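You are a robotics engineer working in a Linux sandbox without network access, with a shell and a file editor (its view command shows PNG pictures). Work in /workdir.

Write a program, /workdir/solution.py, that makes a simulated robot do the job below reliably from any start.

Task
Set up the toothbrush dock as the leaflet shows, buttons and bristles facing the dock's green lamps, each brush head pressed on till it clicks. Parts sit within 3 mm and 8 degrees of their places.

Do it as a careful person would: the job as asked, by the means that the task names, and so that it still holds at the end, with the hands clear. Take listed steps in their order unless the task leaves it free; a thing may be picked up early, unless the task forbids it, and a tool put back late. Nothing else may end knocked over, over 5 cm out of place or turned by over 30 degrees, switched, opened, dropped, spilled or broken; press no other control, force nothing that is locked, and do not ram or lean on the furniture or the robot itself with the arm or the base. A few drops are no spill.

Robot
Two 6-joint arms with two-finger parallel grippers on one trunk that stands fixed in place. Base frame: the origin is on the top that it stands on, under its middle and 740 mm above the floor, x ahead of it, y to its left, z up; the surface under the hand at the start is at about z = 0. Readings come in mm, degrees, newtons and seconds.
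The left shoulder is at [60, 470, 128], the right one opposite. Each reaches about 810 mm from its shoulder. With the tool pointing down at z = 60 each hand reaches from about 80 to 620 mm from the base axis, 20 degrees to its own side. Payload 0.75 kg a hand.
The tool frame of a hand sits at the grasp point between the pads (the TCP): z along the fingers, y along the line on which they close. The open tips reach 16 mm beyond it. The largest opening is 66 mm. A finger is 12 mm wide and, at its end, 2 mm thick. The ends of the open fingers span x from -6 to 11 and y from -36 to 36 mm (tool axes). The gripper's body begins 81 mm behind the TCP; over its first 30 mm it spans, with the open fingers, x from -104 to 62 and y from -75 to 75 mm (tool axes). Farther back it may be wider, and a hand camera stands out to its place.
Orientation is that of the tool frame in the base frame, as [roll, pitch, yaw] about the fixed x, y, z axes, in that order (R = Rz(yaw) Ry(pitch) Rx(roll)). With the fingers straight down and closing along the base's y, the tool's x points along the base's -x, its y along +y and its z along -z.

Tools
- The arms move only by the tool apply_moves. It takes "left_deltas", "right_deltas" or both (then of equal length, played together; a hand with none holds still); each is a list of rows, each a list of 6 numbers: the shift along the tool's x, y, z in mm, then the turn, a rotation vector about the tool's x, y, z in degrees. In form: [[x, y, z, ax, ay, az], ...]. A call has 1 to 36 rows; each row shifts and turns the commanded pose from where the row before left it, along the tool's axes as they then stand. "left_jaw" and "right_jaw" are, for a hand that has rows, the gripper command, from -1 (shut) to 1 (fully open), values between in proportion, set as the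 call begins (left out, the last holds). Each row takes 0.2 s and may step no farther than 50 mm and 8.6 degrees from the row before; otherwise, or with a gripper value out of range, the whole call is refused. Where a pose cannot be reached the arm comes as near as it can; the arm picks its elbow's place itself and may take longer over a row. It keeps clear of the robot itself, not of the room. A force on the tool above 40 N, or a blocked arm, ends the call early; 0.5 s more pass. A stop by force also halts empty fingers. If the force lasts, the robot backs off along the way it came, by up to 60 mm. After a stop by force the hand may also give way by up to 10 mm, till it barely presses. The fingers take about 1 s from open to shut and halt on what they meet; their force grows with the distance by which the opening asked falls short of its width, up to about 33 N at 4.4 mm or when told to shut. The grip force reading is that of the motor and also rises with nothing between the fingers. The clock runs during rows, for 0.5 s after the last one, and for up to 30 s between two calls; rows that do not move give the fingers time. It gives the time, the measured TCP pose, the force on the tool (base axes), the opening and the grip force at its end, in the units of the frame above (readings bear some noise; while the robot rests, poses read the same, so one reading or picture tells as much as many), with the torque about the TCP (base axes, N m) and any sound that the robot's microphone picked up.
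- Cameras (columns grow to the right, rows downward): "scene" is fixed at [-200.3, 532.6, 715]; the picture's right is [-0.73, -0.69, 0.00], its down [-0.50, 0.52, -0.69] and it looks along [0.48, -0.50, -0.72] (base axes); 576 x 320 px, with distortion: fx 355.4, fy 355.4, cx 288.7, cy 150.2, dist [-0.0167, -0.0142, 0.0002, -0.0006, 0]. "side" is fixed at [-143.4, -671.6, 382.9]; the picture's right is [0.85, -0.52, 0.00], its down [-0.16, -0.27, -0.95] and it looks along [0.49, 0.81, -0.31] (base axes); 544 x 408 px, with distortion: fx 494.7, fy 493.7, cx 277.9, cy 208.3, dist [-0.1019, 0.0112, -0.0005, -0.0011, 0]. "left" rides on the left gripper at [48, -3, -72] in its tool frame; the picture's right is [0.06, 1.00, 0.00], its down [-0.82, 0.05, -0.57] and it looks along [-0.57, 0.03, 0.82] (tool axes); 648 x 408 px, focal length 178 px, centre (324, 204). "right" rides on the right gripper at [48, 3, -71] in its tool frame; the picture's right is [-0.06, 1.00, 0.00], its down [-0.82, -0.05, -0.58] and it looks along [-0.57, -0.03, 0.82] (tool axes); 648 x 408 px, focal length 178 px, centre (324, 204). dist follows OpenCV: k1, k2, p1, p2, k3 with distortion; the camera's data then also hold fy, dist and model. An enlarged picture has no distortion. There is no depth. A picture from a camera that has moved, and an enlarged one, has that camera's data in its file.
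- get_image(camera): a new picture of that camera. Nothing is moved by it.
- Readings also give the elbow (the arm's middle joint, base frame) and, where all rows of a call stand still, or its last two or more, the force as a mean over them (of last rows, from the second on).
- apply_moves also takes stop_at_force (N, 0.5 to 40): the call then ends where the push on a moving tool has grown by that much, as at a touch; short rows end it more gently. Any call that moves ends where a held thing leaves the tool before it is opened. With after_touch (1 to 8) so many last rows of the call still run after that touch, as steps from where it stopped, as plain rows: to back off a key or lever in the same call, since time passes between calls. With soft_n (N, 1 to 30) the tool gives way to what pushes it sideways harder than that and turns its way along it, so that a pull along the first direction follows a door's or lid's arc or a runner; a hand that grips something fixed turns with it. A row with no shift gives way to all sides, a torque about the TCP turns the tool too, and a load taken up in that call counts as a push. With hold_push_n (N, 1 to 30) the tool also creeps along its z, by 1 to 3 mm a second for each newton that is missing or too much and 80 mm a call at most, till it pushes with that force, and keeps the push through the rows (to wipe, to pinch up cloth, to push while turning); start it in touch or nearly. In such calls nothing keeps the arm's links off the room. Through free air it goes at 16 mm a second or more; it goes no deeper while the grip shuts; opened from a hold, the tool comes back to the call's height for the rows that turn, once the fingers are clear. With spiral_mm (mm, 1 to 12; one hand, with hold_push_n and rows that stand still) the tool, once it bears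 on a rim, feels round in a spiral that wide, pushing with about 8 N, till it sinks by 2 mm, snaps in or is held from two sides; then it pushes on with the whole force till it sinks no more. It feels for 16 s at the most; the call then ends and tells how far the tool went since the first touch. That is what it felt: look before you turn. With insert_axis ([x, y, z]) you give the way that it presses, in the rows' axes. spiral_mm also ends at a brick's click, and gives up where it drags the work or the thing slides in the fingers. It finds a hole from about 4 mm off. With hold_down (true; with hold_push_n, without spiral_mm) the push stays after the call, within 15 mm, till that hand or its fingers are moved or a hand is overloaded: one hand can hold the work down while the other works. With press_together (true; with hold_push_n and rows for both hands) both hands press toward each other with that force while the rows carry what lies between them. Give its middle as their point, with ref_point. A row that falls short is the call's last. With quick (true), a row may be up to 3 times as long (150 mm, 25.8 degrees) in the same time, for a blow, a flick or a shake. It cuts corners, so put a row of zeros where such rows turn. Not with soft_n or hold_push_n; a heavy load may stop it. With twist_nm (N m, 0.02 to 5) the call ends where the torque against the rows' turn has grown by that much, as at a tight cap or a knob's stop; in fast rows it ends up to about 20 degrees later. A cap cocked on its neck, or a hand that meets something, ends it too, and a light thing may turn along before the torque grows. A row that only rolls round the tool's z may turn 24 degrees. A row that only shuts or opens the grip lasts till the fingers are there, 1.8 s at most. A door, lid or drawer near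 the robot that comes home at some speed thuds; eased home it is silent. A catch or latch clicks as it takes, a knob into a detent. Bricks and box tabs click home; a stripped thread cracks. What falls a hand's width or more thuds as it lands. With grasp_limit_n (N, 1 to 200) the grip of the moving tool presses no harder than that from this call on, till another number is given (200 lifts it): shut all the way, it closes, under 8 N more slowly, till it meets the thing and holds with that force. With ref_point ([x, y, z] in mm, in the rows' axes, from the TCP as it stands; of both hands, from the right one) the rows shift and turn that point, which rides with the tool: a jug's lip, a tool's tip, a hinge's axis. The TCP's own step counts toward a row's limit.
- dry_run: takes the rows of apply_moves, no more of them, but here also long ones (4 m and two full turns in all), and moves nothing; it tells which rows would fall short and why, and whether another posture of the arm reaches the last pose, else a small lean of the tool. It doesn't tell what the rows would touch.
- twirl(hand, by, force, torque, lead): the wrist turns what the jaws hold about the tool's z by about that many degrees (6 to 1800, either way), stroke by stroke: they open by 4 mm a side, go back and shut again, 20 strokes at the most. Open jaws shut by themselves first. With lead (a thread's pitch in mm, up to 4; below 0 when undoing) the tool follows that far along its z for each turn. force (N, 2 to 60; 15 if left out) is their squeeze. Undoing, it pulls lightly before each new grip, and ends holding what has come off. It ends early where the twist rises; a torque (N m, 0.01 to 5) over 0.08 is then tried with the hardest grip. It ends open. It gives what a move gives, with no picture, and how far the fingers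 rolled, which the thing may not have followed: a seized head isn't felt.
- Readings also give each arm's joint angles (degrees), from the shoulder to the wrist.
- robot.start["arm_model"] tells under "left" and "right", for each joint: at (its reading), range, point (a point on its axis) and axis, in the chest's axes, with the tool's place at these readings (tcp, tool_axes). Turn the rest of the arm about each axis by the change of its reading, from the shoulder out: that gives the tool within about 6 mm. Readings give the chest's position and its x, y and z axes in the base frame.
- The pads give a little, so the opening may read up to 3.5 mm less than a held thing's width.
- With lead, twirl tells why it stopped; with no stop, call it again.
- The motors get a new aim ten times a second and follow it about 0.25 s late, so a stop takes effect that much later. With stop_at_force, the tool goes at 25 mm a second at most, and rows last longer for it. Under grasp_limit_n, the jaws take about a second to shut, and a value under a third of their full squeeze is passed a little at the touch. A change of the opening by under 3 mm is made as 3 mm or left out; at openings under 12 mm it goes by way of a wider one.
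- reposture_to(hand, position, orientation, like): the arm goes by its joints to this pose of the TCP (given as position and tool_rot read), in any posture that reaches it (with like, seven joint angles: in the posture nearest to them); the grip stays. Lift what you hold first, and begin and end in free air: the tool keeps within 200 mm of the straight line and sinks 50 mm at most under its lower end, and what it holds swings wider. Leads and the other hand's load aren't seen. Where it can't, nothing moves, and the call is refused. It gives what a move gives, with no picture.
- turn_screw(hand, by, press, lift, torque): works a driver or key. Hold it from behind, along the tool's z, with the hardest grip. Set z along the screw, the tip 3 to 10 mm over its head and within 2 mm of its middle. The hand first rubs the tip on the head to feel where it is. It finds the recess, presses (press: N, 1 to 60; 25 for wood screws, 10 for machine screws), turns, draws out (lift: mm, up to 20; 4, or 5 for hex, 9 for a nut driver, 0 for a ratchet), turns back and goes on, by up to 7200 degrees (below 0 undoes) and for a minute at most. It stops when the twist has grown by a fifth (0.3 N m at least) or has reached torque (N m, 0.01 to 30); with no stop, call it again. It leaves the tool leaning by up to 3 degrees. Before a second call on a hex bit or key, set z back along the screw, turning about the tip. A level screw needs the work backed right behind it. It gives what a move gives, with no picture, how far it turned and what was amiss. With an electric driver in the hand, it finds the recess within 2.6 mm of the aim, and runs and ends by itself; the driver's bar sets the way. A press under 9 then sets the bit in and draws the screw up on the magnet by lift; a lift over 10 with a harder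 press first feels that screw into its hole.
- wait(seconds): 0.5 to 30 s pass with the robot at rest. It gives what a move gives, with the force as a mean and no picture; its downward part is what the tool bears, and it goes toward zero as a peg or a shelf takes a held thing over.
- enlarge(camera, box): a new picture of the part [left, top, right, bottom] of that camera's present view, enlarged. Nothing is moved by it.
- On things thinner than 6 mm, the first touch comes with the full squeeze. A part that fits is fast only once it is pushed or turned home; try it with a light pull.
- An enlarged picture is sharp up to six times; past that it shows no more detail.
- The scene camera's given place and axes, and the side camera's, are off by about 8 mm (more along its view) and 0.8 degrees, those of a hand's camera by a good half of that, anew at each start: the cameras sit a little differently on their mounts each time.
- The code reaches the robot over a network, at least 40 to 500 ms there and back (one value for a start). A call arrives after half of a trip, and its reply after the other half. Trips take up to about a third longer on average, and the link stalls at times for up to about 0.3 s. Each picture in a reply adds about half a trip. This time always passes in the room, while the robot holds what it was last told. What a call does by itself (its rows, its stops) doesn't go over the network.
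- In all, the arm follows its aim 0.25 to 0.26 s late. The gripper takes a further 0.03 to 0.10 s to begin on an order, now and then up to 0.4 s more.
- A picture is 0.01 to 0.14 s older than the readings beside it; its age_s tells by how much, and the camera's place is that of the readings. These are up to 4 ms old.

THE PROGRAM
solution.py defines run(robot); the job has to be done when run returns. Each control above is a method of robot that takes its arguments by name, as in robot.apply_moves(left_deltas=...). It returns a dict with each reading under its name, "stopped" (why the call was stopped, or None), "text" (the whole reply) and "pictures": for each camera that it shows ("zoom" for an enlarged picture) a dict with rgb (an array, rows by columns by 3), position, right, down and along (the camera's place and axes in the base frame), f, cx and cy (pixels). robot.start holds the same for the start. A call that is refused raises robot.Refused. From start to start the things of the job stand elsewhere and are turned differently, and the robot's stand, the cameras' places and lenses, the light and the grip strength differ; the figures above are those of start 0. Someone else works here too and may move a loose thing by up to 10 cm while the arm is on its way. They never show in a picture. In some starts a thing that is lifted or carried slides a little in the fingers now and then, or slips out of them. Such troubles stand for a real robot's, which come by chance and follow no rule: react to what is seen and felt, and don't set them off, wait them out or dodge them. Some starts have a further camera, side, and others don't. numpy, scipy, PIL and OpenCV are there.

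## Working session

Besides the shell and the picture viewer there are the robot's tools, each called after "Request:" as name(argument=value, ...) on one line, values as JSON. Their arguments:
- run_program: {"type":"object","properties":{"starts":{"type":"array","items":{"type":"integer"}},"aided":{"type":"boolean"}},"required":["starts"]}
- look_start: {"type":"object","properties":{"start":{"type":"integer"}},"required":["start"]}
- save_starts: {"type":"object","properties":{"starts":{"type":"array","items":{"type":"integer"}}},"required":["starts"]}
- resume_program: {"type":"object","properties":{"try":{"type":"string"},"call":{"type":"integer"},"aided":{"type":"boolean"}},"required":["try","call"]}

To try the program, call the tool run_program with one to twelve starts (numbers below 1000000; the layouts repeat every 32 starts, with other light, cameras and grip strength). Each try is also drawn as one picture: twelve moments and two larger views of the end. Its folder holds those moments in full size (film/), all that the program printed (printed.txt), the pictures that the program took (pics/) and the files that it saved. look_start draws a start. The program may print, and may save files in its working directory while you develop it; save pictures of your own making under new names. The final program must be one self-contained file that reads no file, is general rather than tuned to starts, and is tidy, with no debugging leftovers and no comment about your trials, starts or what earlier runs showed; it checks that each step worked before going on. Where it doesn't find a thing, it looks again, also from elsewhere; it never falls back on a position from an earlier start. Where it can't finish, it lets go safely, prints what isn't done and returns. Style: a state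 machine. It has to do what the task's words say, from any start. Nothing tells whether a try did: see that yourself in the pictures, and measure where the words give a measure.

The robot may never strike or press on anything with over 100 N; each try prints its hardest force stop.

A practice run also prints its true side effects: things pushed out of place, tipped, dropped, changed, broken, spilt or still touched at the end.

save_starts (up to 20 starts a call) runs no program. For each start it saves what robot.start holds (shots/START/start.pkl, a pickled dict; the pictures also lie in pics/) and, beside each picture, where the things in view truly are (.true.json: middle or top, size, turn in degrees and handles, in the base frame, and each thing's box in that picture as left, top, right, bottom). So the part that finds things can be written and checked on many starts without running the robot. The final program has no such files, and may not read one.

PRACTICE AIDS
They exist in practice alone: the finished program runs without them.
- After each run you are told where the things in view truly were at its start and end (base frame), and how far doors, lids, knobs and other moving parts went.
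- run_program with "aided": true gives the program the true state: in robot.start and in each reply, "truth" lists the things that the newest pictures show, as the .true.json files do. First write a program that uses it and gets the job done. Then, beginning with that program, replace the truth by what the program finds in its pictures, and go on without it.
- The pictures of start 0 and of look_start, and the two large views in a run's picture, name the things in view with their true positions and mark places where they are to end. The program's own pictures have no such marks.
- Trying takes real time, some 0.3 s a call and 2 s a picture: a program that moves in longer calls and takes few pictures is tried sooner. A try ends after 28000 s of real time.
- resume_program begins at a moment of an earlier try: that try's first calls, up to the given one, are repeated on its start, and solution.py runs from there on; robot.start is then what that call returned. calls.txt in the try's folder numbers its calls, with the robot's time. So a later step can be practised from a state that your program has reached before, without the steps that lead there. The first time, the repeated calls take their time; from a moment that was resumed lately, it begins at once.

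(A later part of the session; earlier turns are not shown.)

```bash
cd /workdir/dev; cat m8_job.py
```

```text
from m7_eyes import *  # BUILD-DROP
from enum import Enum  # BUILD-TOP
# ---------------------------------------------------------------- the job, as a state machine

State = Enum("State", "RAISE_HANDS SURVEY CHOOSE PICK CARRY SET_DOWN ALIGN INSERT PRESS RELEASE CHECK RECOVER VERIFY LET_GO PARK DONE")

# places to look at the table from, for the left hand: x, y, z, heading, tilt; a list for each attempt
LOOKOUTS = (((250, 260, 315, 180, 30), (290, 230, 320, 180, 0), (310, 230, 320, 180, -24)),
            ((200, 130, 300, 150, 20), (330, 400, 320, 90, -15), (330, 140, 310, -150, -15)),
            ((180, 330, 310, -120, 10), (260, 110, 300, 100, 0), (350, 330, 320, 180, -12)))
PARKING = (250, 470, 300, 180, 0)
ENTRY = {"tray": POST_TOP - DOCK_TOP, "handle": POST_TOP - DOCK_TOP - TRAY_FLOOR, "ring": COLLAR_TOP - SHOULDER_TOP, "head": SHAFT_TOP - COLLAR_TOP}
CARRY_RISE = 48.0
HANDLE_TOP = box_corners((36, 36, 70), (0, 0, 140))
MOST_FAILURES = 7


class Lost(Exception):
    """A thing isn't where it was last seen."""


class Step:
    """A part and its seat on the thing beneath it."""

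    def __init__(self, part, base, offset, needs):
        self.part, self.base, self.offset, self.needs = part, base, pose(offset), needs
        self.done, self.failures, self.barred = False, 0, []

    @property
    def seat(self):
        return self.base.T @ self.offset

    def error(self):
        """How far the part is from its seat: aside and above in mm, turned and leaning in degrees."""
        off = inv(self.seat) @ self.part.T
        turn = np.abs(wrap(yaw_of(off) - np.array([yaw_of(T) for T in likenesses_of(self.part)]))).min()
        return np.linalg.norm(off[:2, 3]), off[2, 3], turn * (self.part.kind != "ring"), lean_of(off)


class Job:
    def __init__(self, robot):
        self.robot = robot
        self.arms = [Arm(robot, side) for side in ("left", "right")]
        self.dock, self.leaflet, tray = make_dock(), make_leaflet(), make_tray()
        block, board = make_holder("handle block", (200, 56, 24), 65, 5), make_holder("peg board", (170, 50, 12), 55, 12, 28)
        layers = [[Step(tray, self.dock, (0, POST_Y, DOCK_TOP), [])], [], [], []]
        for number, k in enumerate((1, 0, 2)):
            handle, ring, head = make_handle(BRUSHES[k][0]), make_ring(BRUSHES[k][1]), make_head(number + 1)
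            handle.holder, head.holder = block, board
            layers[1].append(Step(handle, self.dock, ((k - 1) * POST_PITCH, POST_Y, DOCK_TOP + TRAY_FLOOR), layers[0]))
            layers[2].append(Step(ring, handle, (0, 0, SHOULDER_TOP), layers[1][-1:]))
            layers[3].append(Step(head, handle, (0, 0, COLLAR_TOP), layers[2][-1:]))
        self.steps = sum(layers, [])
        self.things = [make_pole(), self.dock, self.leaflet, block, board] + [step.part for step in self.steps]
        self.eyes = Eyes(robot, self.arms, self.things)
        self.step, self.plan, self.goal_turn = None, None, EYE
        self.searching, self.parked = True, set()
        self.mishaps = 0

    def run(self):
        state = State.RAISE_HANDS
        while state is not State.DONE:
            trace_state(self, state)  # DEV
            try:
                state = getattr(self, state.name.lower())()
            except Lost as lost:
                trace("LOST", lost.args[0].name)  # DEV
                self.forget(lost.args[0])
                state = self.after_mishap(state)
            except (Interrupted, self.robot.Refused) as trouble:
                trace("INTERRUPTED", trouble)  # DEV
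                state = self.after_mishap(state)
        left = [step.part.name for step in self.steps if not step.done]
        print("Not in place: " + ", ".join(left) if left else "The dock is set up.")

    def after_mishap(self, state):
        self.mishaps += 1
        if self.step:
            self.step.failures += 1
        if state in (State.LET_GO, State.PARK):
            return State.PARK if state is State.LET_GO else State.DONE
        return State.RECOVER if self.mishaps < 25 else State.LET_GO

    # ------------------------------------------------------------ moving about

    def other(self, arm):
        return self.arms[1 - self.arms.index(arm)]

    def placed(self, but=None):
        return [(thing, thing.T) for thing in self.eyes.known(but)]

    def space(self, arm):
        """The arm's room; while things are being sought, it keeps above all that they might fill."""
        placed, floor = self.placed(but=arm.load), 0.0
        if self.searching and not arm.load:
            floor = max([thing.size[2] + 30 for thing in self.things if thing.T is None and thing is not self.leaflet], default=0.0)
            if self.leaflet.T is None:
                placed.append((self.leaflet, upright(520, 200, 0, -90)))
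                placed.append((self.leaflet, upright(520, -200, 0, -90)))
        return Space(arm, self.other(arm), placed, floor)

    def lookout(self, arm, place):
        x, y, z, heading, tilt = place
        side = np.sign(SHOULDER[arm.side][1])
        return arm.joints_for(pose((x, side * y, z), tool_down(side * heading, tilt)))

    def go(self, arm, q, opening=None):
        """Travels to these joint angles, with the other arm parked."""
        if joint_room(q) < -0.4:
            raise Interrupted("the place is out of reach")
        self.make_room(arm)
        self.travel(arm, q, opening)

    def make_room(self, arm):
        other = self.other(arm)
        if other not in self.parked:
            self.travel(other, self.lookout(other, PARKING))
            self.parked.add(other)

    def travel(self, arm, q, opening=None):
        route = self.space(arm).route(arm.goal, q, max(arm.opening, opening or 0), load_balls(arm))
        if route is None:
            raise Interrupted("there is no free way")
        self.parked.discard(arm)
        arm.travel(route, 24.0 if arm.load else 36.0, opening=opening)

    @staticmethod
    def rise(arm, height, pace=15.0):
        """Goes straight up, as far as the arm reaches."""
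        path = arm.joints_for(shifted(arm.tool_at(arm.goal), np.outer(np.linspace(0, height, 2 + int(height / pace))[1:], UP)))
        path = path[np.cumprod(joint_room(path) > min(joint_room(arm.goal), 0) - 0.3) > 0]
        if height > 1 and len(path):
            arm.travel(path, 1.1 * pace)

    # ------------------------------------------------------------ finding things

    def forget(self, thing):
        """Marks a thing as not found, with what it stood in and what stood on it."""
        if thing.rests_on is thing.holder is not None:
            thing = thing.holder
        thing.T = thing.mark = thing.rests_on = None
        for other in self.things:
            if other.rests_on is thing and thing is not self.dock:
                other.rests_on = None
                self.forget(other)
        for step in self.steps:
            step.done = step.done and step.part is not thing
            if step.done and thing is self.dock:
                step.part.T = None

    def look_around(self, attempt):
        views = []
        for arm in self.arms:
            for place in LOOKOUTS[attempt] if not arm.load else ():
                q = self.lookout(arm, place)
                if joint_room(q) > 0 and self.space(arm).gaps(q[None], FULL_OPENING).min() > 12:
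                    self.go(arm, q, FULL_OPENING)
                    views.append(self.eyes.picture(arm))
        return views

    def evidence(self, thing, views):
        for pic in views:
            pic.camera = pic.arm.camera_at(pic.q)
        flat = ("holder", "dock", "tray") if thing.kind == "ring" else ("holder",)
        return Evidence(views, thing, [other for other in self.eyes.known(but=thing) if other.kind not in flat])

    def visit(self, arm, thing, T, facing=None, fresh=False):
        """Takes the arm's camera to where it sees a thing well."""
        self.make_room(arm)
        for q in self.eyes.viewpoints(self.space(arm), thing, T, facing, fresh)[:4]:
            if self.space(arm).route(arm.goal, q, arm.opening, load_balls(arm)) is not None:
                self.travel(arm, q)
                return True
        return False

    def arms_near(self, T):
        """The arms with empty hands, the nearer first."""
        return sorted((arm for arm in self.arms if not arm.load), key=lambda arm: np.linalg.norm(T[:3, 3] - SHOULDER[arm.side]))

    def inspect(self, thing, T, arms):
        """Looks closely at where a thing is guessed to be, and takes it as found if its outline fits."""
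        standing, misses = lean_of(T) < 40, 0
        cov = loose_spread(T, 9, 4) if thing.kind == "leaflet" else loose_spread(T, 4, 4, *((0.5, 0.4) if standing else (2, 3)))
        towards_robot = unit(-T[:3, 3] * (1, 1, 0))
        for attempt in range(5):
            arm = arms[attempt // 3 % len(arms)]
            facing = spin(2, 120.0 * attempt) @ towards_robot if thing.kind == "handle" and standing else None
            fit, pic, faced = self.eyes.identify(arm, thing, T, cov) if self.visit(arm, thing, T, facing, attempt > 0) else (None, None, False)
            if fit and (faced or not standing):
                thing.T = fit.T
                if thing.kind in ("dock", "tray", "holder"):
                    thing.mark = self.eyes.calibration.add(arm, pic.q, fit)
                    self.update_marks()
                return True
            misses += fit is None
            if misses == 2:
                break
        return False

    def update_marks(self):
        for thing in self.things:
            if thing.mark is not None:
                thing.T = self.eyes.calibration.marks[thing.mark]

    def sight(self, arm, thing):
        """One more view of a found thing, from a new posture, for the calibration."""
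        if self.visit(arm, thing, thing.T, fresh=True):
            fit, pic, _ = self.eyes.identify(arm, thing, thing.T, loose_spread(thing.T, 0.5, 0.2), thing.mark)
            if fit and abs(wrap(yaw_of(fit.T) - yaw_of(thing.T))) < 25:
                self.eyes.calibration.add(arm, pic.q, fit, thing.mark)
                self.update_marks()
                return True
        return False

    def find_dock_first(self, views):
        """Finds the dock before the arms are calibrated, when each picture has to stand by itself."""
        found = [(score, T, pic.arm) for pic in views for score, T in guesses(self.evidence(self.dock, [pic]))]
        for score, T, arm in sorted(found, key=lambda guess: -guess[0])[:5]:
            if self.inspect(self.dock, T, [arm]):
                for calibrated in (arm, self.other(arm)):
                    for _ in range(7):
                        if sum(seen[0] is calibrated for seen in self.eyes.calibration.sightings) < 4:
                            self.sight(calibrated, self.dock)
                return

    def find(self, thing, views):
        for score, T in guesses(self.evidence(thing, views)):
            trace("guess", thing.name, score, six(T))  # DEV
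            if self.inspect(thing, T, self.arms_near(T)):
                holder = thing.holder
                if holder and holder.T is not None and np.linalg.norm((holder.T @ np.array(holder.slots) - thing.T)[:, :3, 3], axis=1).min() < 6:
                    thing.rests_on = holder
                return

    def remeasure(self, arm, thing, cov, focus=None):
        """Checks that a thing is where it was, and takes its place as this camera now sees it."""
        fit = self.eyes.measure(arm, thing, cov, focus) or self.eyes.measure(arm, thing, 6 * cov, focus)
        if fit is None:
            raise Lost(thing)
        thing.T, thing.mark = fit.T, None

    def see_load(self, arm, sure):
        """Measures how the part sits in the fingers, where it may have slid."""
        part = arm.load
        pad = pose(carry(inv(arm.in_hand), PAD), inv(arm.in_hand)[:3, :3])
        pic = self.eyes.picture(arm, carry(arm.tool @ arm.in_hand, part.shape.corners), 10.0)
        for scale in (0.4, 2.5) if sure else (1.0, 2.5):
            cov = scale ** 2 * moved_spread(pad, spread_of(1.5, 0.6, 1.5, 1.0, 2.0, 2.0))
            fit = self.eyes.fit([pic], part, part.T, cov)
            if fit:
                part.T, arm.in_hand = fit.T, inv(arm.tool_at(pic.q)) @ fit.T
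                return
        raise Interrupted("the part doesn't show in the fingers")

    # ------------------------------------------------------------ states

    def raise_hands(self):
        for arm in self.arms:
            self.rise(arm, 310 - arm.tool[2, 3], 25.0)
        for arm in self.arms:
            arm.travel([self.lookout(arm, PARKING)], 36.0)
            self.parked.add(arm)
        for arm in self.arms:
            for place in LOOKOUTS[0]:
                self.go(arm, self.lookout(arm, place), FULL_OPENING)
                self.eyes.picture(arm)
                pics = []
                for opening in (FULL_OPENING, 24.0):
                    arm.set_opening(opening)
                    pics.append(self.eyes.picture(arm, carry(arm.tool, box_corners((14, opening + 24, 26), (3, 0, 4))), 12.0))
                if self.eyes.find_fingers(arm, pics):
                    break
        return State.SURVEY

    def survey(self):
        self.searching = True
        for attempt in range(len(LOOKOUTS)):
            views = self.look_around(attempt)
            if not self.eyes.calibration.sightings:
                self.find_dock_first(views)
            if not self.eyes.calibration.sightings:
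                continue
            for thing in self.things:
                if thing.T is None:
                    self.find(thing, views)
                for step in self.steps if thing is self.dock and thing.T is not None else ():
                    step.part.T = step.seat if step.done and step.part.T is None else step.part.T
            if len(self.eyes.known()) == len(self.things):
                break
        self.searching = False
        trace_survey(self)  # DEV
        if self.dock.T is None:
            return State.LET_GO
        return State.CARRY if any(arm.load for arm in self.arms) else State.CHOOSE

    def choose(self):
        """Takes the next step that is open and can be done, and plans the part's next move."""
        for step in self.steps:
            if not step.done and step.failures < MOST_FAILURES and step.part.T is not None and all(need.done for need in step.needs):
                self.step = step
                self.plan = Planner(self.arms, self.placed(but=step.part), step.part, step.seat).best(step.barred)
                if self.plan:
                    trace_plan(self)  # DEV
                    return State.PICK
                step.failures = MOST_FAILURES
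        self.step = self.plan = None
        return State.VERIFY

    def pick(self):
        part, plan, arm = self.step.part, self.plan, self.plan.arm
        self.step.barred.append((arm, plan.tool))
        self.go(arm, arm.joints_for(shifted(part.T @ plan.tool, RISE_OVER[part.kind] * UP)), plan.opening)
        self.remeasure(arm, part, loose_spread(part.T, 2.5, 3, 0.5, 0.6))
        if not np.isfinite(hand_cost(Space(arm, None, self.placed()), (part.T @ plan.tool)[None], np.array([plan.opening]), 20.0)[0]):
            raise Interrupted("the grasp no longer fits")
        arm.slide(shifted(part.T @ plan.tool, 10 * UP))
        arm.learn_offset(0.5)
        for _ in range(3):
            arm.settle(part.T @ plan.tool, 0.8)
            self.remeasure(arm, part, loose_spread(part.T, 1.0, 1.5, 0.5, 0.4))
            off = six(inv(part.T @ plan.tool) @ arm.tool)
            trace("grasp off", off)  # DEV
            if np.abs(off[:3] / (1.5, 1.0, 1.8)).max() < 1:
                break
        arm.set_opening(0.0)
        trace("grip", arm.opening, plan.width)  # DEV
        if not max(plan.width - 5, 0.3) < arm.opening < plan.width + 2.5:
            raise Interrupted("the fingers did not close on the part")
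        in_hand = inv(arm.tool) @ part.T
        in_hand[1, 3] -= carry(in_hand, carry(plan.tool, PAD))[1]
        arm.load, arm.in_hand, arm.held_width = part, in_hand, arm.opening
        part.rests_on = part.mark = None
        self.rise(arm, CARRY_RISE, 10.0)
        self.see_load(arm, sure=False)
        self.step.barred.pop()
        return State.CARRY

    def goal(self):
        """Where the part in the hand is to go."""
        return (self.step.seat if self.plan.spot is None else self.plan.spot) @ self.goal_turn

    def aim(self, height):
        """The tool's pose with the part so high over its goal."""
        return self.goal() @ pose(height * UP) @ inv(self.plan.arm.in_hand)

    def height(self):
        """How high the part is over its goal."""
        return (inv(self.goal()) @ self.plan.arm.tool @ self.plan.arm.in_hand)[2, 3]

    def carry(self):
        arm, part = self.plan.arm, self.step.part
        self.goal_turn, turns = EYE, likenesses_of(part)
        tools = self.goal() @ turns @ inv(arm.in_hand)
        space = Space(arm, None, self.placed(but=part) + [(part, self.goal())])
        cost = hand_cost(space, tools, np.full(len(tools), self.plan.opening), CARRY_RISE)
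        cost += np.nan_to_num(np.linalg.norm((arm.joints_for(tools) - arm.goal) * JOINT_COST, axis=1)) / 150
        if not np.isfinite(cost).any():
            raise Interrupted("the part can't be placed as it is held")
        self.goal_turn = turns[cost.argmin()]
        self.go(arm, arm.joints_for(self.aim(CARRY_RISE)))
        return State.ALIGN if self.plan.spot is None else State.SET_DOWN

    def set_down(self):
        arm = self.plan.arm
        self.see_load(arm, sure=False)
        arm.slide(self.aim(16.0))
        arm.learn_offset(0.5)
        arm.settle(self.aim(6.0), 1.0)
        for depth in (-3.0, -6.0, -9.0):
            arm.slide(self.aim(depth), 5.0)
            trace("set down", depth, self.height(), arm.force)  # DEV
            if self.height() > depth + 2.0:
                return State.RELEASE
        raise Interrupted("the part did not meet the table")

    def see_base(self, arm):
        base = self.step.base
        if base is self.dock:
            self.remeasure(arm, base, loose_spread(base.T, 1.0, 0.5))
        else:
            self.remeasure(arm, base, loose_spread(base.T, 0.7, 1.0, 0.5, 0.5), HANDLE_TOP)

    def align(self):
        arm, part = self.plan.arm, self.step.part
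        height = ENTRY[part.kind] + 4.0
        for attempt in range(5):
            self.see_load(arm, sure=attempt > 0)
            self.see_base(arm)
            off = six(inv(self.goal() @ pose(height * UP)) @ part.T)
            trace("align", attempt, off)  # DEV
            if attempt and np.linalg.norm(off[:2]) < 0.3 + 0.1 * attempt and abs(off[2]) < 2 and np.abs(off[3:]).max() < 0.6 + 0.1 * attempt:
                return State.INSERT
            if off[2] > 12:
                arm.slide(self.aim(height + 10))
                arm.learn_offset(0.5)
            arm.settle(self.aim(height), 0.3)
        return State.INSERT

    def insert(self):
        arm, part = self.plan.arm, self.step.part
        for height in (ENTRY[part.kind] - 7.0, 4.0 if part.kind == "head" else -2.5):
            arm.slide(self.aim(height), 4.0)
            trace("insert", height, self.height(), arm.force, arm.goal - arm.q)  # DEV
            if self.height() > max(height + 3.5, 1.8):
                raise Interrupted("the part does not go on")
        return State.PRESS if part.kind == "head" else State.RELEASE

    def press(self):
        arm = self.plan.arm
        arm.heard = ""
        for force in (6.0, 12.0, 18.0, 24.0, 30.0):
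            push = arm.yielding(-force * self.goal()[:3, 2], self.goal()[:3, 3])
            arm.send(list(np.linspace(arm.command, arm.joints_for(self.aim(0.0)) + arm.lead + push, 4)[1:]))
            trace("press", force, six(inv(self.goal()) @ arm.tool @ arm.in_hand), arm.force, arm.heard)  # DEV
            if "click" in arm.heard:
                return State.RELEASE
        raise Interrupted("the head did not click")

    def release(self):
        arm, part = self.plan.arm, self.step.part
        arm.relax()
        part.T, arm.load = arm.tool @ arm.in_hand, None
        part.rests_on = self.step.base if self.plan.spot is None else None
        arm.set_opening(self.plan.opening)
        self.rise(arm, RISE_OVER[part.kind], 12.0)
        return State.CHECK

    def check(self):
        arm, step = self.plan.arm, self.step
        self.remeasure(arm, step.part, loose_spread(step.part.T, 1.0, 2.0, 1.0, 0.8))
        if self.plan.spot is None:
            aside, above, turn, lean = step.error()
            trace("check", step.part.name, np.array(step.error()))  # DEV
            step.done = aside < 2.5 and above < 2.5 and turn < 5 and lean < 4
            step.failures += not step.done
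        return State.CHOOSE

    def recover(self):
        """Gets the hands clear after a mishap, and goes on from what is left."""
        for arm in self.arms:
            if arm in self.parked:
                continue
            arm.relax()
            if arm.load and arm.opening < arm.held_width - max(1.5, 0.35 * arm.held_width):
                self.forget(arm.load)
                arm.load = None
            if not arm.load and self.plan and arm is self.plan.arm:
                arm.set_opening(self.plan.opening)
            self.rise(arm, min(CARRY_RISE if arm.load else 90.0, 310 - arm.tool[2, 3]), 12.0)
        if self.step and self.step.failures >= MOST_FAILURES and self.plan.arm.load:
            return State.LET_GO
        if len(self.eyes.known()) < len(self.things):
            return State.SURVEY
        return State.CARRY if any(arm.load for arm in self.arms) else State.CHOOSE

    def verify(self):
        return State.PARK

    def let_go(self):
        return State.PARK

    def park(self):
        for arm in self.arms:
            self.make_room(arm)
        return State.DONE


def run(robot):
    Job(robot).run()
```

```bash
cd /workdir/dev; cat dev_trace.py x1.py vf.py mont.py dbg.py layouts.py t15.py m0_dev.py; ls /workdir /workdir/runs; ls /workdir/runs/013_start0 | head -30
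```

```text
import pickle, time, os
np.set_printoptions(precision=2, suppress=True, linewidth=220)
_LOG = open('log.txt', 'w'); _T0 = time.time(); _N = {'fit': 0, 'call': 0, 't': 0, 'truth': {}}
def trace(*a):
    print(f"[{_N['call']} t{_N['t']:.0f}]", *[round(x, 2) if isinstance(x, float) else x for x in a], file=_LOG, flush=True)
def trace_move(arm, reply, rows):
    trace('   mv', arm.side[0], rows, arm.tool[:3, 3].round(), 'err', arm.goal - arm.q, 'F', arm.force.round(), 'w', arm.opening, reply['stopped'] or '',
          ' | '.join(l for l in reply['text'].splitlines() if not l.startswith(('t:', 'left_', 'right_', 'chest', 'left joints', 'right joints'))))
def trace_fit(pics, thing, T, cov, others, fit, starts):
    _N['fit'] += 1; n = _N['fit']; pic = pics[0]
    trace(' fit', n, thing.name, pic.arm.side[0], f'share {fit.share:.2f} n {fit.count} miss {fit.miss:.2f} f {pic.f:.0f}', 'moved', six(inv(T) @ fit.T))
    os.makedirs('fits', exist_ok=True)
    pickle.dump(dict(pics=[dict(png=cv2.imencode('.png', p.raw.astype(np.uint8))[1], gain=(p.rgb.sum((0, 1)) / p.raw.sum((0, 1))), f=p.f, centre=p.centre, camera=p.camera) for p in pics],
                     name=thing.name, T=T, cov=cov, fit=fit.T, share=fit.share, starts=np.array(starts), opening=pic.opening, tool=pic.arm.tool_at(pic.q),
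                     others=[(t.name, t.T) for t in _N['job'].eyes.known(thing) if any(s is t.shape for s, _ in others)]), open(f'fits/{n}.pkl', 'wb'))
def trace_state(job, state):
    _N['job'] = job
    trace('STATE', state.name, job.step.part.name if job.step else '', f'real {time.time() - _T0:.0f} cpu {time.process_time():.0f}')
    pickle.dump(dict(state=state.name, errors=[a.errors for a in job.arms], eye=[a.eye for a in job.arms], things={t.name: t.T for t in job.things}), open(f"state_{_N['call']}.pkl", 'wb')) if state.name == 'CHOOSE' else None
def trace_plan(job):
    p = job.plan; T = job.step.part.T @ p.tool
    trace('PLAN', job.step.part.name, p.arm.side, f'cost {p.cost:.1f} lean {180 - lean_of(T):.0f}', 'q', p.arm.joints_for(T).round(), 'spot', None if p.spot is None else six(p.spot).round())
def trace_survey(job):
    for t in job.things[1:]:
        if t.T is None: trace('  survey', t.name, None); continue
        c = carry(t.T, t.middle); tr = [x for x in _N['truth'].values() if all(w in x['name'] for w in t.name.split()[:2])]
        tr = min(tr, key=lambda x: np.linalg.norm(x['centre'] - c)) if tr else None
        trace('  survey', t.name, t.T[:3, 3].round(1), round(yaw_of(t.T), 1), round(lean_of(t.T), 1), *(('off', (c - tr['centre'])[:2].round(1), round(wrap(yaw_of(t.T) - tr['yaw']), 1)) if tr else ()))
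    for a in job.arms: trace('  errors', a.errors)
    for arm, q, seen, w, mark in job.eyes.calibration.sightings: trace('  resid', arm.side[0], mark, q.round(), six(inv(job.eyes.calibration.marks[mark]) @ arm.camera_at(q) @ seen))
class _Spy:
    def __init__(s, robot): s._r = robot; s.start = robot.start; s.Refused = robot.Refused; s._see(robot.start)
    def _see(s, r):
        _N['t'] = r.get('t', _N['t'])
        for x in r.get('truth') or []: _N['truth'][x['name'] + (str(x['centre']) if 'head' in x['name'] else '')] = x
    def __getattr__(s, k):
        def call(**a):
            _N['call'] += 1; r = getattr(s._r, k)(**a); s._see(r); return r
        return call
def _stop(self): return State.PARK
Job.choose=_stop
import sys,pickle,glob
from dbg import *
from m7_eyes import *
def things():
    L=[make_pole(),make_dock(),make_leaflet(),make_tray(),make_holder("handle block",(200,56,24),65,5),make_holder("peg board",(170,50,12),55,12,28)]
    L+=[make_handle(c) for c,_ in BRUSHES]+[make_ring(c) for _,c in BRUSHES]+[make_head(k) for k in(1,2,3)]
    return {t.name:t for t in L}
TH=things()
def load(run,n):
    d=pickle.load(open(glob.glob(f'/workdir/runs/{run}*')[0]+f'/fits/{n}.pkl','rb')); pics=[]
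    for p in d['pics']:
        q=Picture.__new__(Picture); q.raw=cv2.imdecode(p['png'],1).astype(np.float32); q.rgb=q.raw*p['gain'].astype(np.float32); q.f,q.centre,q.camera=p['f'],p['centre'],p['camera']; q.size=np.array(q.raw.shape[1::-1]); q.arm=None; pics.append(q)
    d['pics']=pics; d['thing']=TH[d['name']]; d['occ']=[(TH[k].shape,T) for k,T in d['others']]+[(finger_cover(d['opening']),d['tool'])]
    return d
if __name__=='__main__':
    run=sys.argv[1]; ims=[]
    for a in sys.argv[2:]:
        d=load(run,a.rstrip('pr'))
        for p in d['pics']:
            im=draw(p,[] if a.endswith('r') else [(d['thing'].shape,d['T'] if a.endswith('p') else d['fit'])],d['occ'])
            cv2.putText(im,f"{a} {d['name']} {d['share']:.2f}",(20,20),0,.6,(255,255,0),2); ims.append(im)
    c=min(len(ims),3) if len(ims)!=4 else 2; w=648 if len(ims)<=4 else 520
    mont(ims,c,w=w,h=w*408//648)
import sys,glob
from PIL import Image, ImageDraw
def mont(fs,cols=3,out='/tmp/a.png',w=648,h=408):
    rows=(len(fs)+cols-1)//cols
    W=Image.new('RGB',(w*cols,h*rows))
    for i,f in enumerate(fs):
        im=Image.open(f).convert('RGB') if isinstance(f,str) else Image.fromarray(f)
        s=min(w/im.width,h/im.height)
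        if abs(s-1)>.01: im=im.resize((int(im.width*s),int(im.height*s)),Image.LANCZOS)
        ImageDraw.Draw(im).text((3,3),f.split('/')[-1] if isinstance(f,str) else str(i),fill=(255,255,0))
        W.paste(im,((i%cols)*w,(i//cols)*h))
    W.save(out)
if __name__=='__main__':
    cols=int(sys.argv[1]); w=int(sys.argv[2])
    mont(sys.argv[3:],cols,w=w,h=int(w*408/648))
from m3_edge import *
from mont import mont
np.set_printoptions(precision=2,suppress=True,linewidth=200)
def draw(pic,items,others=(),scale=1):
    im=np.clip(pic.rgb,0,255).astype(np.uint8).copy()
    if scale!=1: im=cv2.resize(im,None,fx=scale,fy=scale,interpolation=cv2.INTER_CUBIC)
    for shape,T in items:
        uv,n,st,J=sight_lines(pic,shape,T,[o for o in others if o[0] is not shape or not np.allclose(o[1],T)])
        if not len(uv): continue
        off,mer=find_edges(pic,uv,n,st,5)
        good=np.where(mer>.15,np.abs(off),99).min(1)<1.5
        for p,g in zip((uv+.5)*scale-.5,good): cv2.circle(im,tuple(int(round(x*16)) for x in p),18,(0,255,0) if g else (255,0,0),-1,cv2.LINE_AA,4)
    return im
def refine_shape(make,p0,names,obs,iters=4,reach=5,sig=None,verbose=True):
    """obs: list of dict(pics,T,cov,others); joint fit of shape parameters and poses."""
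    p=dict(p0)
    for it in range(iters):
        S=make(**p); Ss=[make(**{**p,n:p[n]+0.004}) for n in names]
        H=np.diag([1/(sig or {}).get(n,3.)**2 for n in names]); g=np.zeros(len(names)); rs=[]
        for o in obs:
            f=fit_pose(o['pics'],S,o.get('T0',o['T']),o['cov'],o.get('others',()),start=o['T'],rounds=3); o['T']=f.T; o['fit']=f
            A=[];b=[];W=[]
            for pic in o['pics']:
                uv,n,st,J=sight_lines(pic,S,f.T,o.get('others',()))
                if len(uv)<5: continue
                off,mer=find_edges(pic,uv,n,st,reach)
                k=np.argmax(mer*np.exp(-.5*(off/reach*1.5)**2),1); r=off[np.arange(len(k)),k]; w=mer[np.arange(len(k)),k]/(1+(r/(reach/3))**2)**2
                cols=[]
                for S2 in Ss:
                    u2=sight_lines(pic,S2,f.T)[0]
                    d=np.linalg.norm(uv[:,None]-u2[None],axis=2); j=d.argmin(1)
                    w=w*(d.min(1)<0.3); cols.append(((u2[j]-uv)*n).sum(1)/0.004)
                A.append(np.hstack([J,np.array(cols).T]));b.append(r);W.append(w)
            if not A: continue
            A=np.vstack(A);b=np.concatenate(b);W=np.concatenate(W)
            N=(A*W[:,None]).T@A; y=A.T@(W*b); N[:6,:6]+=np.linalg.inv(o['cov'])
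            K=np.linalg.solve(N[:6,:6],N[:6,6:]); H+=N[6:,6:]-N[6:,:6]@K; g+=y[6:]-K.T@y[:6]; rs.append(np.sqrt((W*b*b).sum()/max(W.sum(),1e-9)))
        d=np.linalg.solve(H,g)
        for n,x in zip(names,d): p[n]+=float(x)
        if verbose and it==iters-1: print('rms',np.mean(rs).round(3),'share',np.mean([o['fit'].share for o in obs]).round(2),{n:(round(p[n],2),round(float(s),2)) for n,s in zip(names,np.sqrt(np.diag(np.linalg.inv(H))))})
    return p
import json,glob,pickle,numpy as np
def layout(i):
    th={}
    for f in glob.glob(f'/workdir/shots/{i}/pics/*.true.json'):
        for t in json.load(open(f))['things']:
            th[(t['name'],tuple(t['centre']))]=t
    out={'heads':[]}
    for (n,c),t in sorted(th.items()):
        n=n.replace('toothbrush ','').replace(' name ring','').replace(' handle','').replace('drip ','')
        v=np.array([c[0],c[1],t['yaw']])
        if n=='brush head': out['heads'].append(v)
        else: out[n]=v
    return out
if __name__=='__main__':
    SL=np.array([60,470]);SR=np.array([60,-470])
    def d(p): return f"{np.hypot(*(p[:2]-SL)):.0f}/{np.hypot(*(p[:2]-SR)):.0f}"
    for i in range(32):
        L=layout(i); D=L['dock']; a=np.radians(D[2]); ax=np.array([np.cos(a),np.sin(a)])
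        posts=[D[:2]+ax*k*56 for k in (-1,0,1)]
        print(i,'posts',*[d(p) for p in posts],'| tray',d(L['tray']),'| hnd',d(L['pink']),d(L['black']),'| ring',*[d(L[k]) for k in ('yellow','green','orange')],'| head',*[d(h) for h in L['heads'][::2]])
import sys,time,pickle
from m6_space import *
from layouts import layout
np.set_printoptions(precision=0,suppress=True,linewidth=200)
class R: pass
def world(i):
    L=layout(i); r=R(); r.start=pickle.load(open(f'../shots/{i}/start.pkl','rb')); arms=[Arm(r,s) for s in('left','right')]
    def up(v,z=0): return upright(v[0],v[1],z,v[2])
    dock=make_dock(); dock.T=up(L['dock']); tray=make_tray(); tray.T=up(L['tray'])
    block=make_holder('block',(200,56,24),65,5); block.T=up(L['handle block'])
    board=make_holder('board',(170,50,12),55,12,28)
    hs=L['heads']; board.T=up(L['peg board']) if 'peg board' in L else up(np.r_[np.mean(hs,0)])
    leaf=make_leaflet(); leaf.T=up(L.get('leaflet',(600,50,-90)))
    H=[make_handle(c) for c,_ in BRUSHES]; G=[make_ring(c) for _,c in BRUSHES]; B=[make_head(k) for k in range(3)]
    for t in H: t.T=up(L[COLOUR_NAMES[t.stuff]],5)
    for t in G: t.T=up(L[COLOUR_NAMES[t.stuff]])
    for t,s in zip(B,board.slots): t.T=board.T@s
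    return arms,dock,tray,H,G,B,[dock,tray,block,board,leaf,make_pole()]+H+G+B
if __name__=='__main__':
  for i in map(int,sys.argv[1:]):
    arms,dock,tray,H,G,B,things=world(i); out=[]; t0=time.time()
    jobs=[(tray,dock.T@pose((0,POST_Y,DOCK_TOP)))]
    for P,z in((H,0),(G,SHOULDER_TOP),(B,COLLAR_TOP)):
        jobs+=[(P[k],dock.T@pose(((k-1)*POST_PITCH,POST_Y,DOCK_TOP+TRAY_FLOOR+z))) for k in(1,0,2)]
    for part,seat in jobs:
        txt=''
        for leg in range(3):
            others=[(t,t.T) for t in things if t is not part]
            p=Planner(arms,others,part,seat).best()
            if p is None: txt+='NONE'; break
            tool=part.T@p.tool; lean=180-lean_of(tool); txt+=f"{p.arm.side[0]}{lean:.0f}({p.cost:.0f})"
            if p.spot is None: break
            part.T=p.spot; txt+='>'
        part.T=seat; out.append(txt)
    print(i,*out,f'{time.time()-t0:.0f}s',flush=True)
def trace(*a): pass
def trace_move(*a): pass
def trace_fit(*a,**k): pass
/workdir:
dev
pics
runs
shots
solution.py
start0

/workdir/runs:
003_start0
004_start19
004_start25
004_start27
004_start30
004_start4
004_start40
004_start57
004_start8
005_start0
006_start0
007_start15
007_start19
007_start6
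008_start0
009_start0
010_start0
011_start0
012_start3
013_start0
calls.txt
film
film.png
fits
log.txt
pics
printed.txt
solution.py
state_126.pkl
```

```bash
cd /workdir/runs/013_start0; grep -v "   mv" log.txt | cut -c1-220 | head -130; cat printed.txt | head
```

```text
[0 t0] STATE RAISE_HANDS  real 0 cpu 0
[4 t9] INTERRUPTED the place is out of reach
[4 t9] STATE RECOVER  real 2 cpu 0
[4 t9] STATE SURVEY  real 2 cpu 0
[16 t28]  fit 1 dock l share 0.61 n 134 miss 0.10 f 366 moved [ 1.6  -2.28  2.6   0.66 -0.11  1.06]
[16 t28]  fit 2 dock l share 1.00 n 218 miss 0.16 f 366 moved [ 0.09  0.1  -0.16  0.42  0.01  0.01]
[18 t35]  fit 3 dock l share 0.99 n 216 miss 0.19 f 649 moved [-2.48  0.01  3.43 -0.17 -0.69 -0.32]
[18 t35]  fit 4 dock l share 0.99 n 216 miss 0.19 f 649 moved [ 0.   -0.01 -0.01 -0.01 -0.01  0.  ]
[20 t37]  fit 5 dock l share 1.00 n 218 miss 0.17 f 880 moved [ 0.89  0.53  2.03 -0.45 -0.17 -0.09]
[20 t37]  fit 6 dock l share 1.00 n 218 miss 0.17 f 880 moved [-0.02 -0.01  0.02 -0.01  0.01  0.  ]
[22 t44]  fit 7 dock l share 1.00 n 218 miss 0.16 f 744 moved [ 0.37  0.66 -1.01  0.12  0.18 -0.04]
[22 t44]  fit 8 dock l share 1.00 n 218 miss 0.16 f 744 moved [-0.    0.01 -0.02  0.01  0.01  0.  ]
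[25 t54]  fit 9 dock r share 1.00 n 218 miss 0.19 f 391 moved [ 4.2   2.49  3.19 -1.32  2.   -0.34]
[25 t54]  fit 10 dock r share 1.00 n 218 miss 0.19 f 391 moved [ 0.   -0.01 -0.   -0.08  0.01  0.  ]
[27 t62]  fit 11 dock r share 1.00 n 217 miss 0.18 f 491 moved [-0.4   1.86  0.89 -0.11  0.36  0.19]
[27 t62]  fit 12 dock r share 1.00 n 217 miss 0.19 f 491 moved [-0.01 -0.01 -0.01 -0.01  0.   -0.  ]
[29 t66]  fit 13 dock r share 1.00 n 218 miss 0.12 f 841 moved [-1.94  2.59 -1.69 -0.28  0.31 -0.04]
[29 t66]  fit 14 dock r share 1.00 n 218 miss 0.12 f 841 moved [-0.01  0.   -0.01 -0.    0.    0.  ]
[31 t68]  fit 15 dock r share 1.00 n 218 miss 0.12 f 677 moved [ 1.79 -0.06 -1.56 -0.22  0.05  0.05]
[31 t68]  fit 16 dock r share 1.00 n 218 miss 0.11 f 677 moved [-0.01  0.   -0.03 -0.01  0.02  0.  ]
[31 t68] guess leaflet 1.34 [528.44 -38.3    0.     0.     0.   -78.  ]
[33 t76]  fit 17 leaflet r share 0.59 n 60 miss 0.27 f 178 moved [ 7.26 -3.29 -3.02 -0.71 -0.09  1.9 ]
[33 t76] guess handle block 0.4 [ 266. -164.    0.    0.    0.   60.]
[35 t79]  fit 18 handle block r share 0.75 n 105 miss 0.14 f 630 moved [  5.69  12.02 -55.63   1.99  -0.09   0.05]
[35 t79] guess peg board 0.93 [ 266. -150.    0.    0.    0.   54.]
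[37 t81]  fit 19 peg board r share 1.00 n 12 miss 0.24 f 783 moved [-2.59 -0.04 -0.26 -0.01  0.03  4.42]
[39 t89]  fit 20 peg board r share 0.00 n 0 miss 0.00 f 579 moved [0. 0. 0. 0. 0. 0.]
[39 t89] guess peg board 0.31 [ 287. -108.    0.    0.    0.   60.]
[41 t92]  fit 21 peg board r share 0.00 n 0 miss 9.00 f 843 moved [-1.36  2.    0.01  0.01  0.    1.54]
[43 t94]  fit 22 peg board r share 0.04 n 2 miss 0.28 f 841 moved [-0.18 -9.61 -0.44 -0.02 -0.05 11.76]
[43 t94] guess peg board 0.3 [ 238. -192.    0.    0.    0.   60.]
[45 t96]  fit 23 peg board r share 0.76 n 26 miss 0.19 f 751 moved [-0.03 -5.07 -0.07  0.   -0.01  2.03]
[45 t96] guess drip tray 0.16 [133. 459.   0.   0.   0.  90.]
[48 t102]  fit 24 drip tray l share 0.14 n 25 miss 0.19 f 870 moved [ -0.08 -10.81  -1.85   0.01   0.29   1.08]
[49 t108] INTERRUPTED a pose was out of reach
[49 t108] STATE RECOVER  real 39 cpu 5
[50 t109] STATE SURVEY  real 39 cpu 5
[61 t126] guess drip tray 0.4 [ 84. 221.   0.   0.   0. 150.]
[64 t134]  fit 25 drip tray l share 0.85 n 155 miss 0.40 f 826 moved [-1.37 -9.4  -2.42 -0.22 -0.14 -0.31]
[64 t134] guess black handle 0.55 [298. 404.   0.   0.   0.   0.]
[66 t139]  fit 26 black handle l share 0.61 n 130 miss 0.38 f 687 moved [  1.01 -16.28   2.23  -0.12   0.09 179.79]
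[69 t149]  fit 27 black handle l share 0.58 n 140 miss 0.29 f 655 moved [  0.08 -10.11   3.7   -0.11   0.21   1.51]
[71 t153]  fit 28 black handle l share 0.59 n 124 miss 0.49 f 778 moved [  0.63 -12.97   3.11  -0.42   0.43  -0.09]
[71 t153]  fit 29 black handle l share 0.71 n 169 miss 0.54 f 778 moved [-1.08 -0.71  0.23 -0.2   0.36  3.8 ]
[71 t153] guess pink handle 0.7 [294. 244.   0.   0.   0.   0.]
[73 t162]  fit 30 pink handle l share 0.67 n 164 miss 0.56 f 698 moved [ -0.84   7.58   3.89  -2.13  -2.21 173.77]
[73 t162]  fit 31 pink handle l share 0.81 n 215 miss 0.45 f 698 moved [ 2.37 -4.22  0.16 -1.61 -0.92  0.37]
[73 t162] guess teal handle 0.6 [290. 316.   0.   0.   0.   0.]
[75 t164]  fit 32 teal handle l share 0.65 n 156 miss 0.36 f 691 moved [ -8.11   3.2    4.16  -0.1   -0.46 167.79]
[75 t164]  fit 33 teal handle l share 0.69 n 184 miss 0.34 f 691 moved [ 0.26 -0.57  0.   -0.21 -0.1   0.28]
[75 t164] guess green ring 0.7 [ 198. -299.    0.    0.    0.    0.]
[78 t171]  fit 34 green ring r share 0.98 n 55 miss 0.39 f 857 moved [ 5.59 -0.56 17.68 -1.85 -0.64 -0.13]
[78 t171] guess orange ring 0.23 [102. -35.   0.   0.   0.   0.]
[80 t176]  fit 35 orange ring r share 1.00 n 63 miss 0.29 f 974 moved [-2.08  1.27 -0.6  -2.86 -2.22 -0.04]
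[80 t176] guess brush head 1 1.22 [ 242. -192.    0.    0.    0.    0.]
[82 t180]  fit 36 brush head 1 r share 0.40 n 30 miss 0.61 f 854 moved [   1.04   -8.03   10.79    1.29   -1.32 -112.37]
[84 t183]  fit 37 brush head 1 r share 0.56 n 43 miss 0.83 f 1071 moved [   5.35    7.29   -2.17    0.57   -5.5  -121.13]
[84 t183] guess brush head 2 0.63 [426.51 -80.93   7.7  -89.75  -7.85   7.85]
[86 t188]  fit 38 brush head 2 r share 1.00 n 10 miss 0.47 f 586 moved [ 4.67 -2.41  1.72 -2.66 -1.7  89.91]
[88 t190]  fit 39 brush head 2 r share 0.88 n 14 miss 0.80 f 577 moved [  6.52  -3.87   6.1  -11.66  -3.14 134.53]
[88 t190] guess brush head 2 0.63 [ 294. -104.    0.    0.    0.    0.]
[90 t193]  fit 40 brush head 2 r share 0.56 n 15 miss 0.69 f 1071 moved [ 1.9   9.16 -7.45 -0.41 -0.9  56.46]
[92 t197]  fit 41 brush head 2 r share 0.83 n 80 miss 0.51 f 993 moved [   4.45   -8.44   12.61    4.3    -3.92 -121.46]
[92 t197] guess brush head 3 0.63 [426.51 -80.93   7.7  -89.75  -7.85   7.85]
[94 t202]  fit 42 brush head 3 r share 1.00 n 13 miss 0.51 f 580 moved [  5.06  -2.8    3.29  -5.74  -1.1  134.84]
[96 t204]  fit 43 brush head 3 r share 1.00 n 11 miss 0.66 f 573 moved [ 5.12 -2.81  3.31 -1.13 -5.71 -0.08]
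[96 t204] guess brush head 3 0.59 [414.51 -32.93   7.7  -89.75  -7.85   7.85]
[98 t206]  fit 44 brush head 3 r share 0.49 n 25 miss 0.97 f 587 moved [ 4.92  0.73  1.34 -1.61  0.39 62.86]
[100 t208]  fit 45 brush head 3 r share 0.64 n 25 miss 0.92 f 583 moved [ 8.57  4.26  6.07 -6.28  0.57 74.19]
[126 t267]   survey dock [281.8  58.5   0. ] -103.9 0.0 off [-13.2  -5.5] -0.9
[126 t267]   survey leaflet [526.7 -46.1  -3. ] -76.1 0.7 off [-1.7 -0.5] -0.1
[126 t267]   survey handle block [ 263.6 -174.     0. ] 59.6 0.0 off [ -35.4 -495. ] 154.6
[126 t267]   survey peg board [ 255.5 -184.9    0. ] 59.3 0.0 off [-28.5 -32.9] 179.3
[126 t267]   survey drip tray [ 78.8 239.3   0. ] 145.8 0.0 off [-10.2  -0.7] -1.2
[126 t267]   survey black handle [299.  377.4   3.3] -120.3 0.4 off [-5.4 -8.6] -3.3
[126 t267]   survey pink handle [283.  251.    3.9] -81.8 0.2 off [-10.   -5.4] -0.8
[126 t267]   survey teal handle [290.3 315.8   4.2] -87.9 0.2 off [-8.5 -5.6] -0.9
[126 t267]   survey green ring [ 209.7 -287.4   17.7] -0.1 2.0 off [-2.4  4.7] -86.1
[126 t267]   survey yellow ring None
[126 t267]   survey orange ring [ 96.3 -29.9  -0.6] -0.0 3.6 off [-8.8 -4.6] 150.0
[126 t267]   survey brush head 1 [ 240.  -195.    -2.2] -121.2 4.6 off [-16.7   6.5] -1.2
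[126 t267]   survey brush head 2 [ 303.  -101.9   12.6] -121.5 4.8 off [-9.1  1.8] -1.5
[126 t267]   survey brush head 3 [439.6 -35.4   3.4] 91.5 95.0 off [119.5 103.8] -148.5
[126 t267]   errors [-4.14 -0.53 -2.24 -0.01  0.09 -0.07 -1.32  0.11 -0.09  0.54 -0.09 -0.6   0.   -0.    0.03 -0.07  0.04 -0.   -1.59  1.76  3.64  0.11 -0.22 -0.17]
[126 t267]   errors [-2.59  7.13  1.66 -4.28 -3.    0.03  0.53 -2.33  0.61 -0.81  3.38  1.25  0.    0.02 -0.16  0.97 -0.14  0.   -4.73 21.61 -5.37  2.35  0.64  0.53]
[126 t267]   resid l 0 [-67. -16. 108.  16.  65. -56.] [-0.18 -0.04  0.16 -0.12 -0.05 -0.07]
[126 t267]   resid l 0 [-42.  23.  47. -13. 119. 148.] [-0.26 -0.1   0.41 -0.13  0.05  0.03]
[126 t267]   resid l 0 [-41. -27. 112.  -2.  75. 152.] [ 0.22 -0.25  0.49 -0.38 -0.   -0.02]
[126 t267]   resid l 0 [-69.  30.  29.   9. 116. -39.] [ 0.22 -0.03 -0.38  0.01  0.21  0.01]
[126 t267]   resid r 0 [  62.   19.   60.    4.   96. -108.] [ 1.77  1.97  4.8   5.37 -3.6  -0.2 ]
[126 t267]   resid r 0 [ 30.  14.  55.  33. 101. 100.] [ 1.44  0.17  6.56  2.73 -0.9   0.59]
[126 t267]   resid r 0 [ 64. -13.  92.  -0.  87.  72.] [ 2.97  0.73  3.36  0.36 -1.55  0.24]
[126 t267]   resid r 0 [ 68.  13.  56. -10. 110.  70.] [ 0.8   0.26  7.12  0.32 -1.51 -0.37]
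[126 t267]   resid r 1 [  50.   13.   68.   14.  101. -113.] [  5.22   3.36 -35.51  -4.36   1.88   0.01]
[126 t267]   resid r 2 [49.  9. 76.  7. 92. 62.] [-0.85 -0.    0.02 -0.   -0.01 -0.  ]
[126 t267]   resid l 3 [-37. -26. 112. -25.  98.  88.] [ 0.   -0.03 -0.68 -0.09 -0.35 -0.16]
[126 t267] STATE CHOOSE  real 99 cpu 15
[126 t267] STATE PARK  real 99 cpu 15
Not in place: drip tray, black handle, pink handle, teal handle, green ring, yellow ring, orange ring, brush head 1, brush head 2, brush head 3
```

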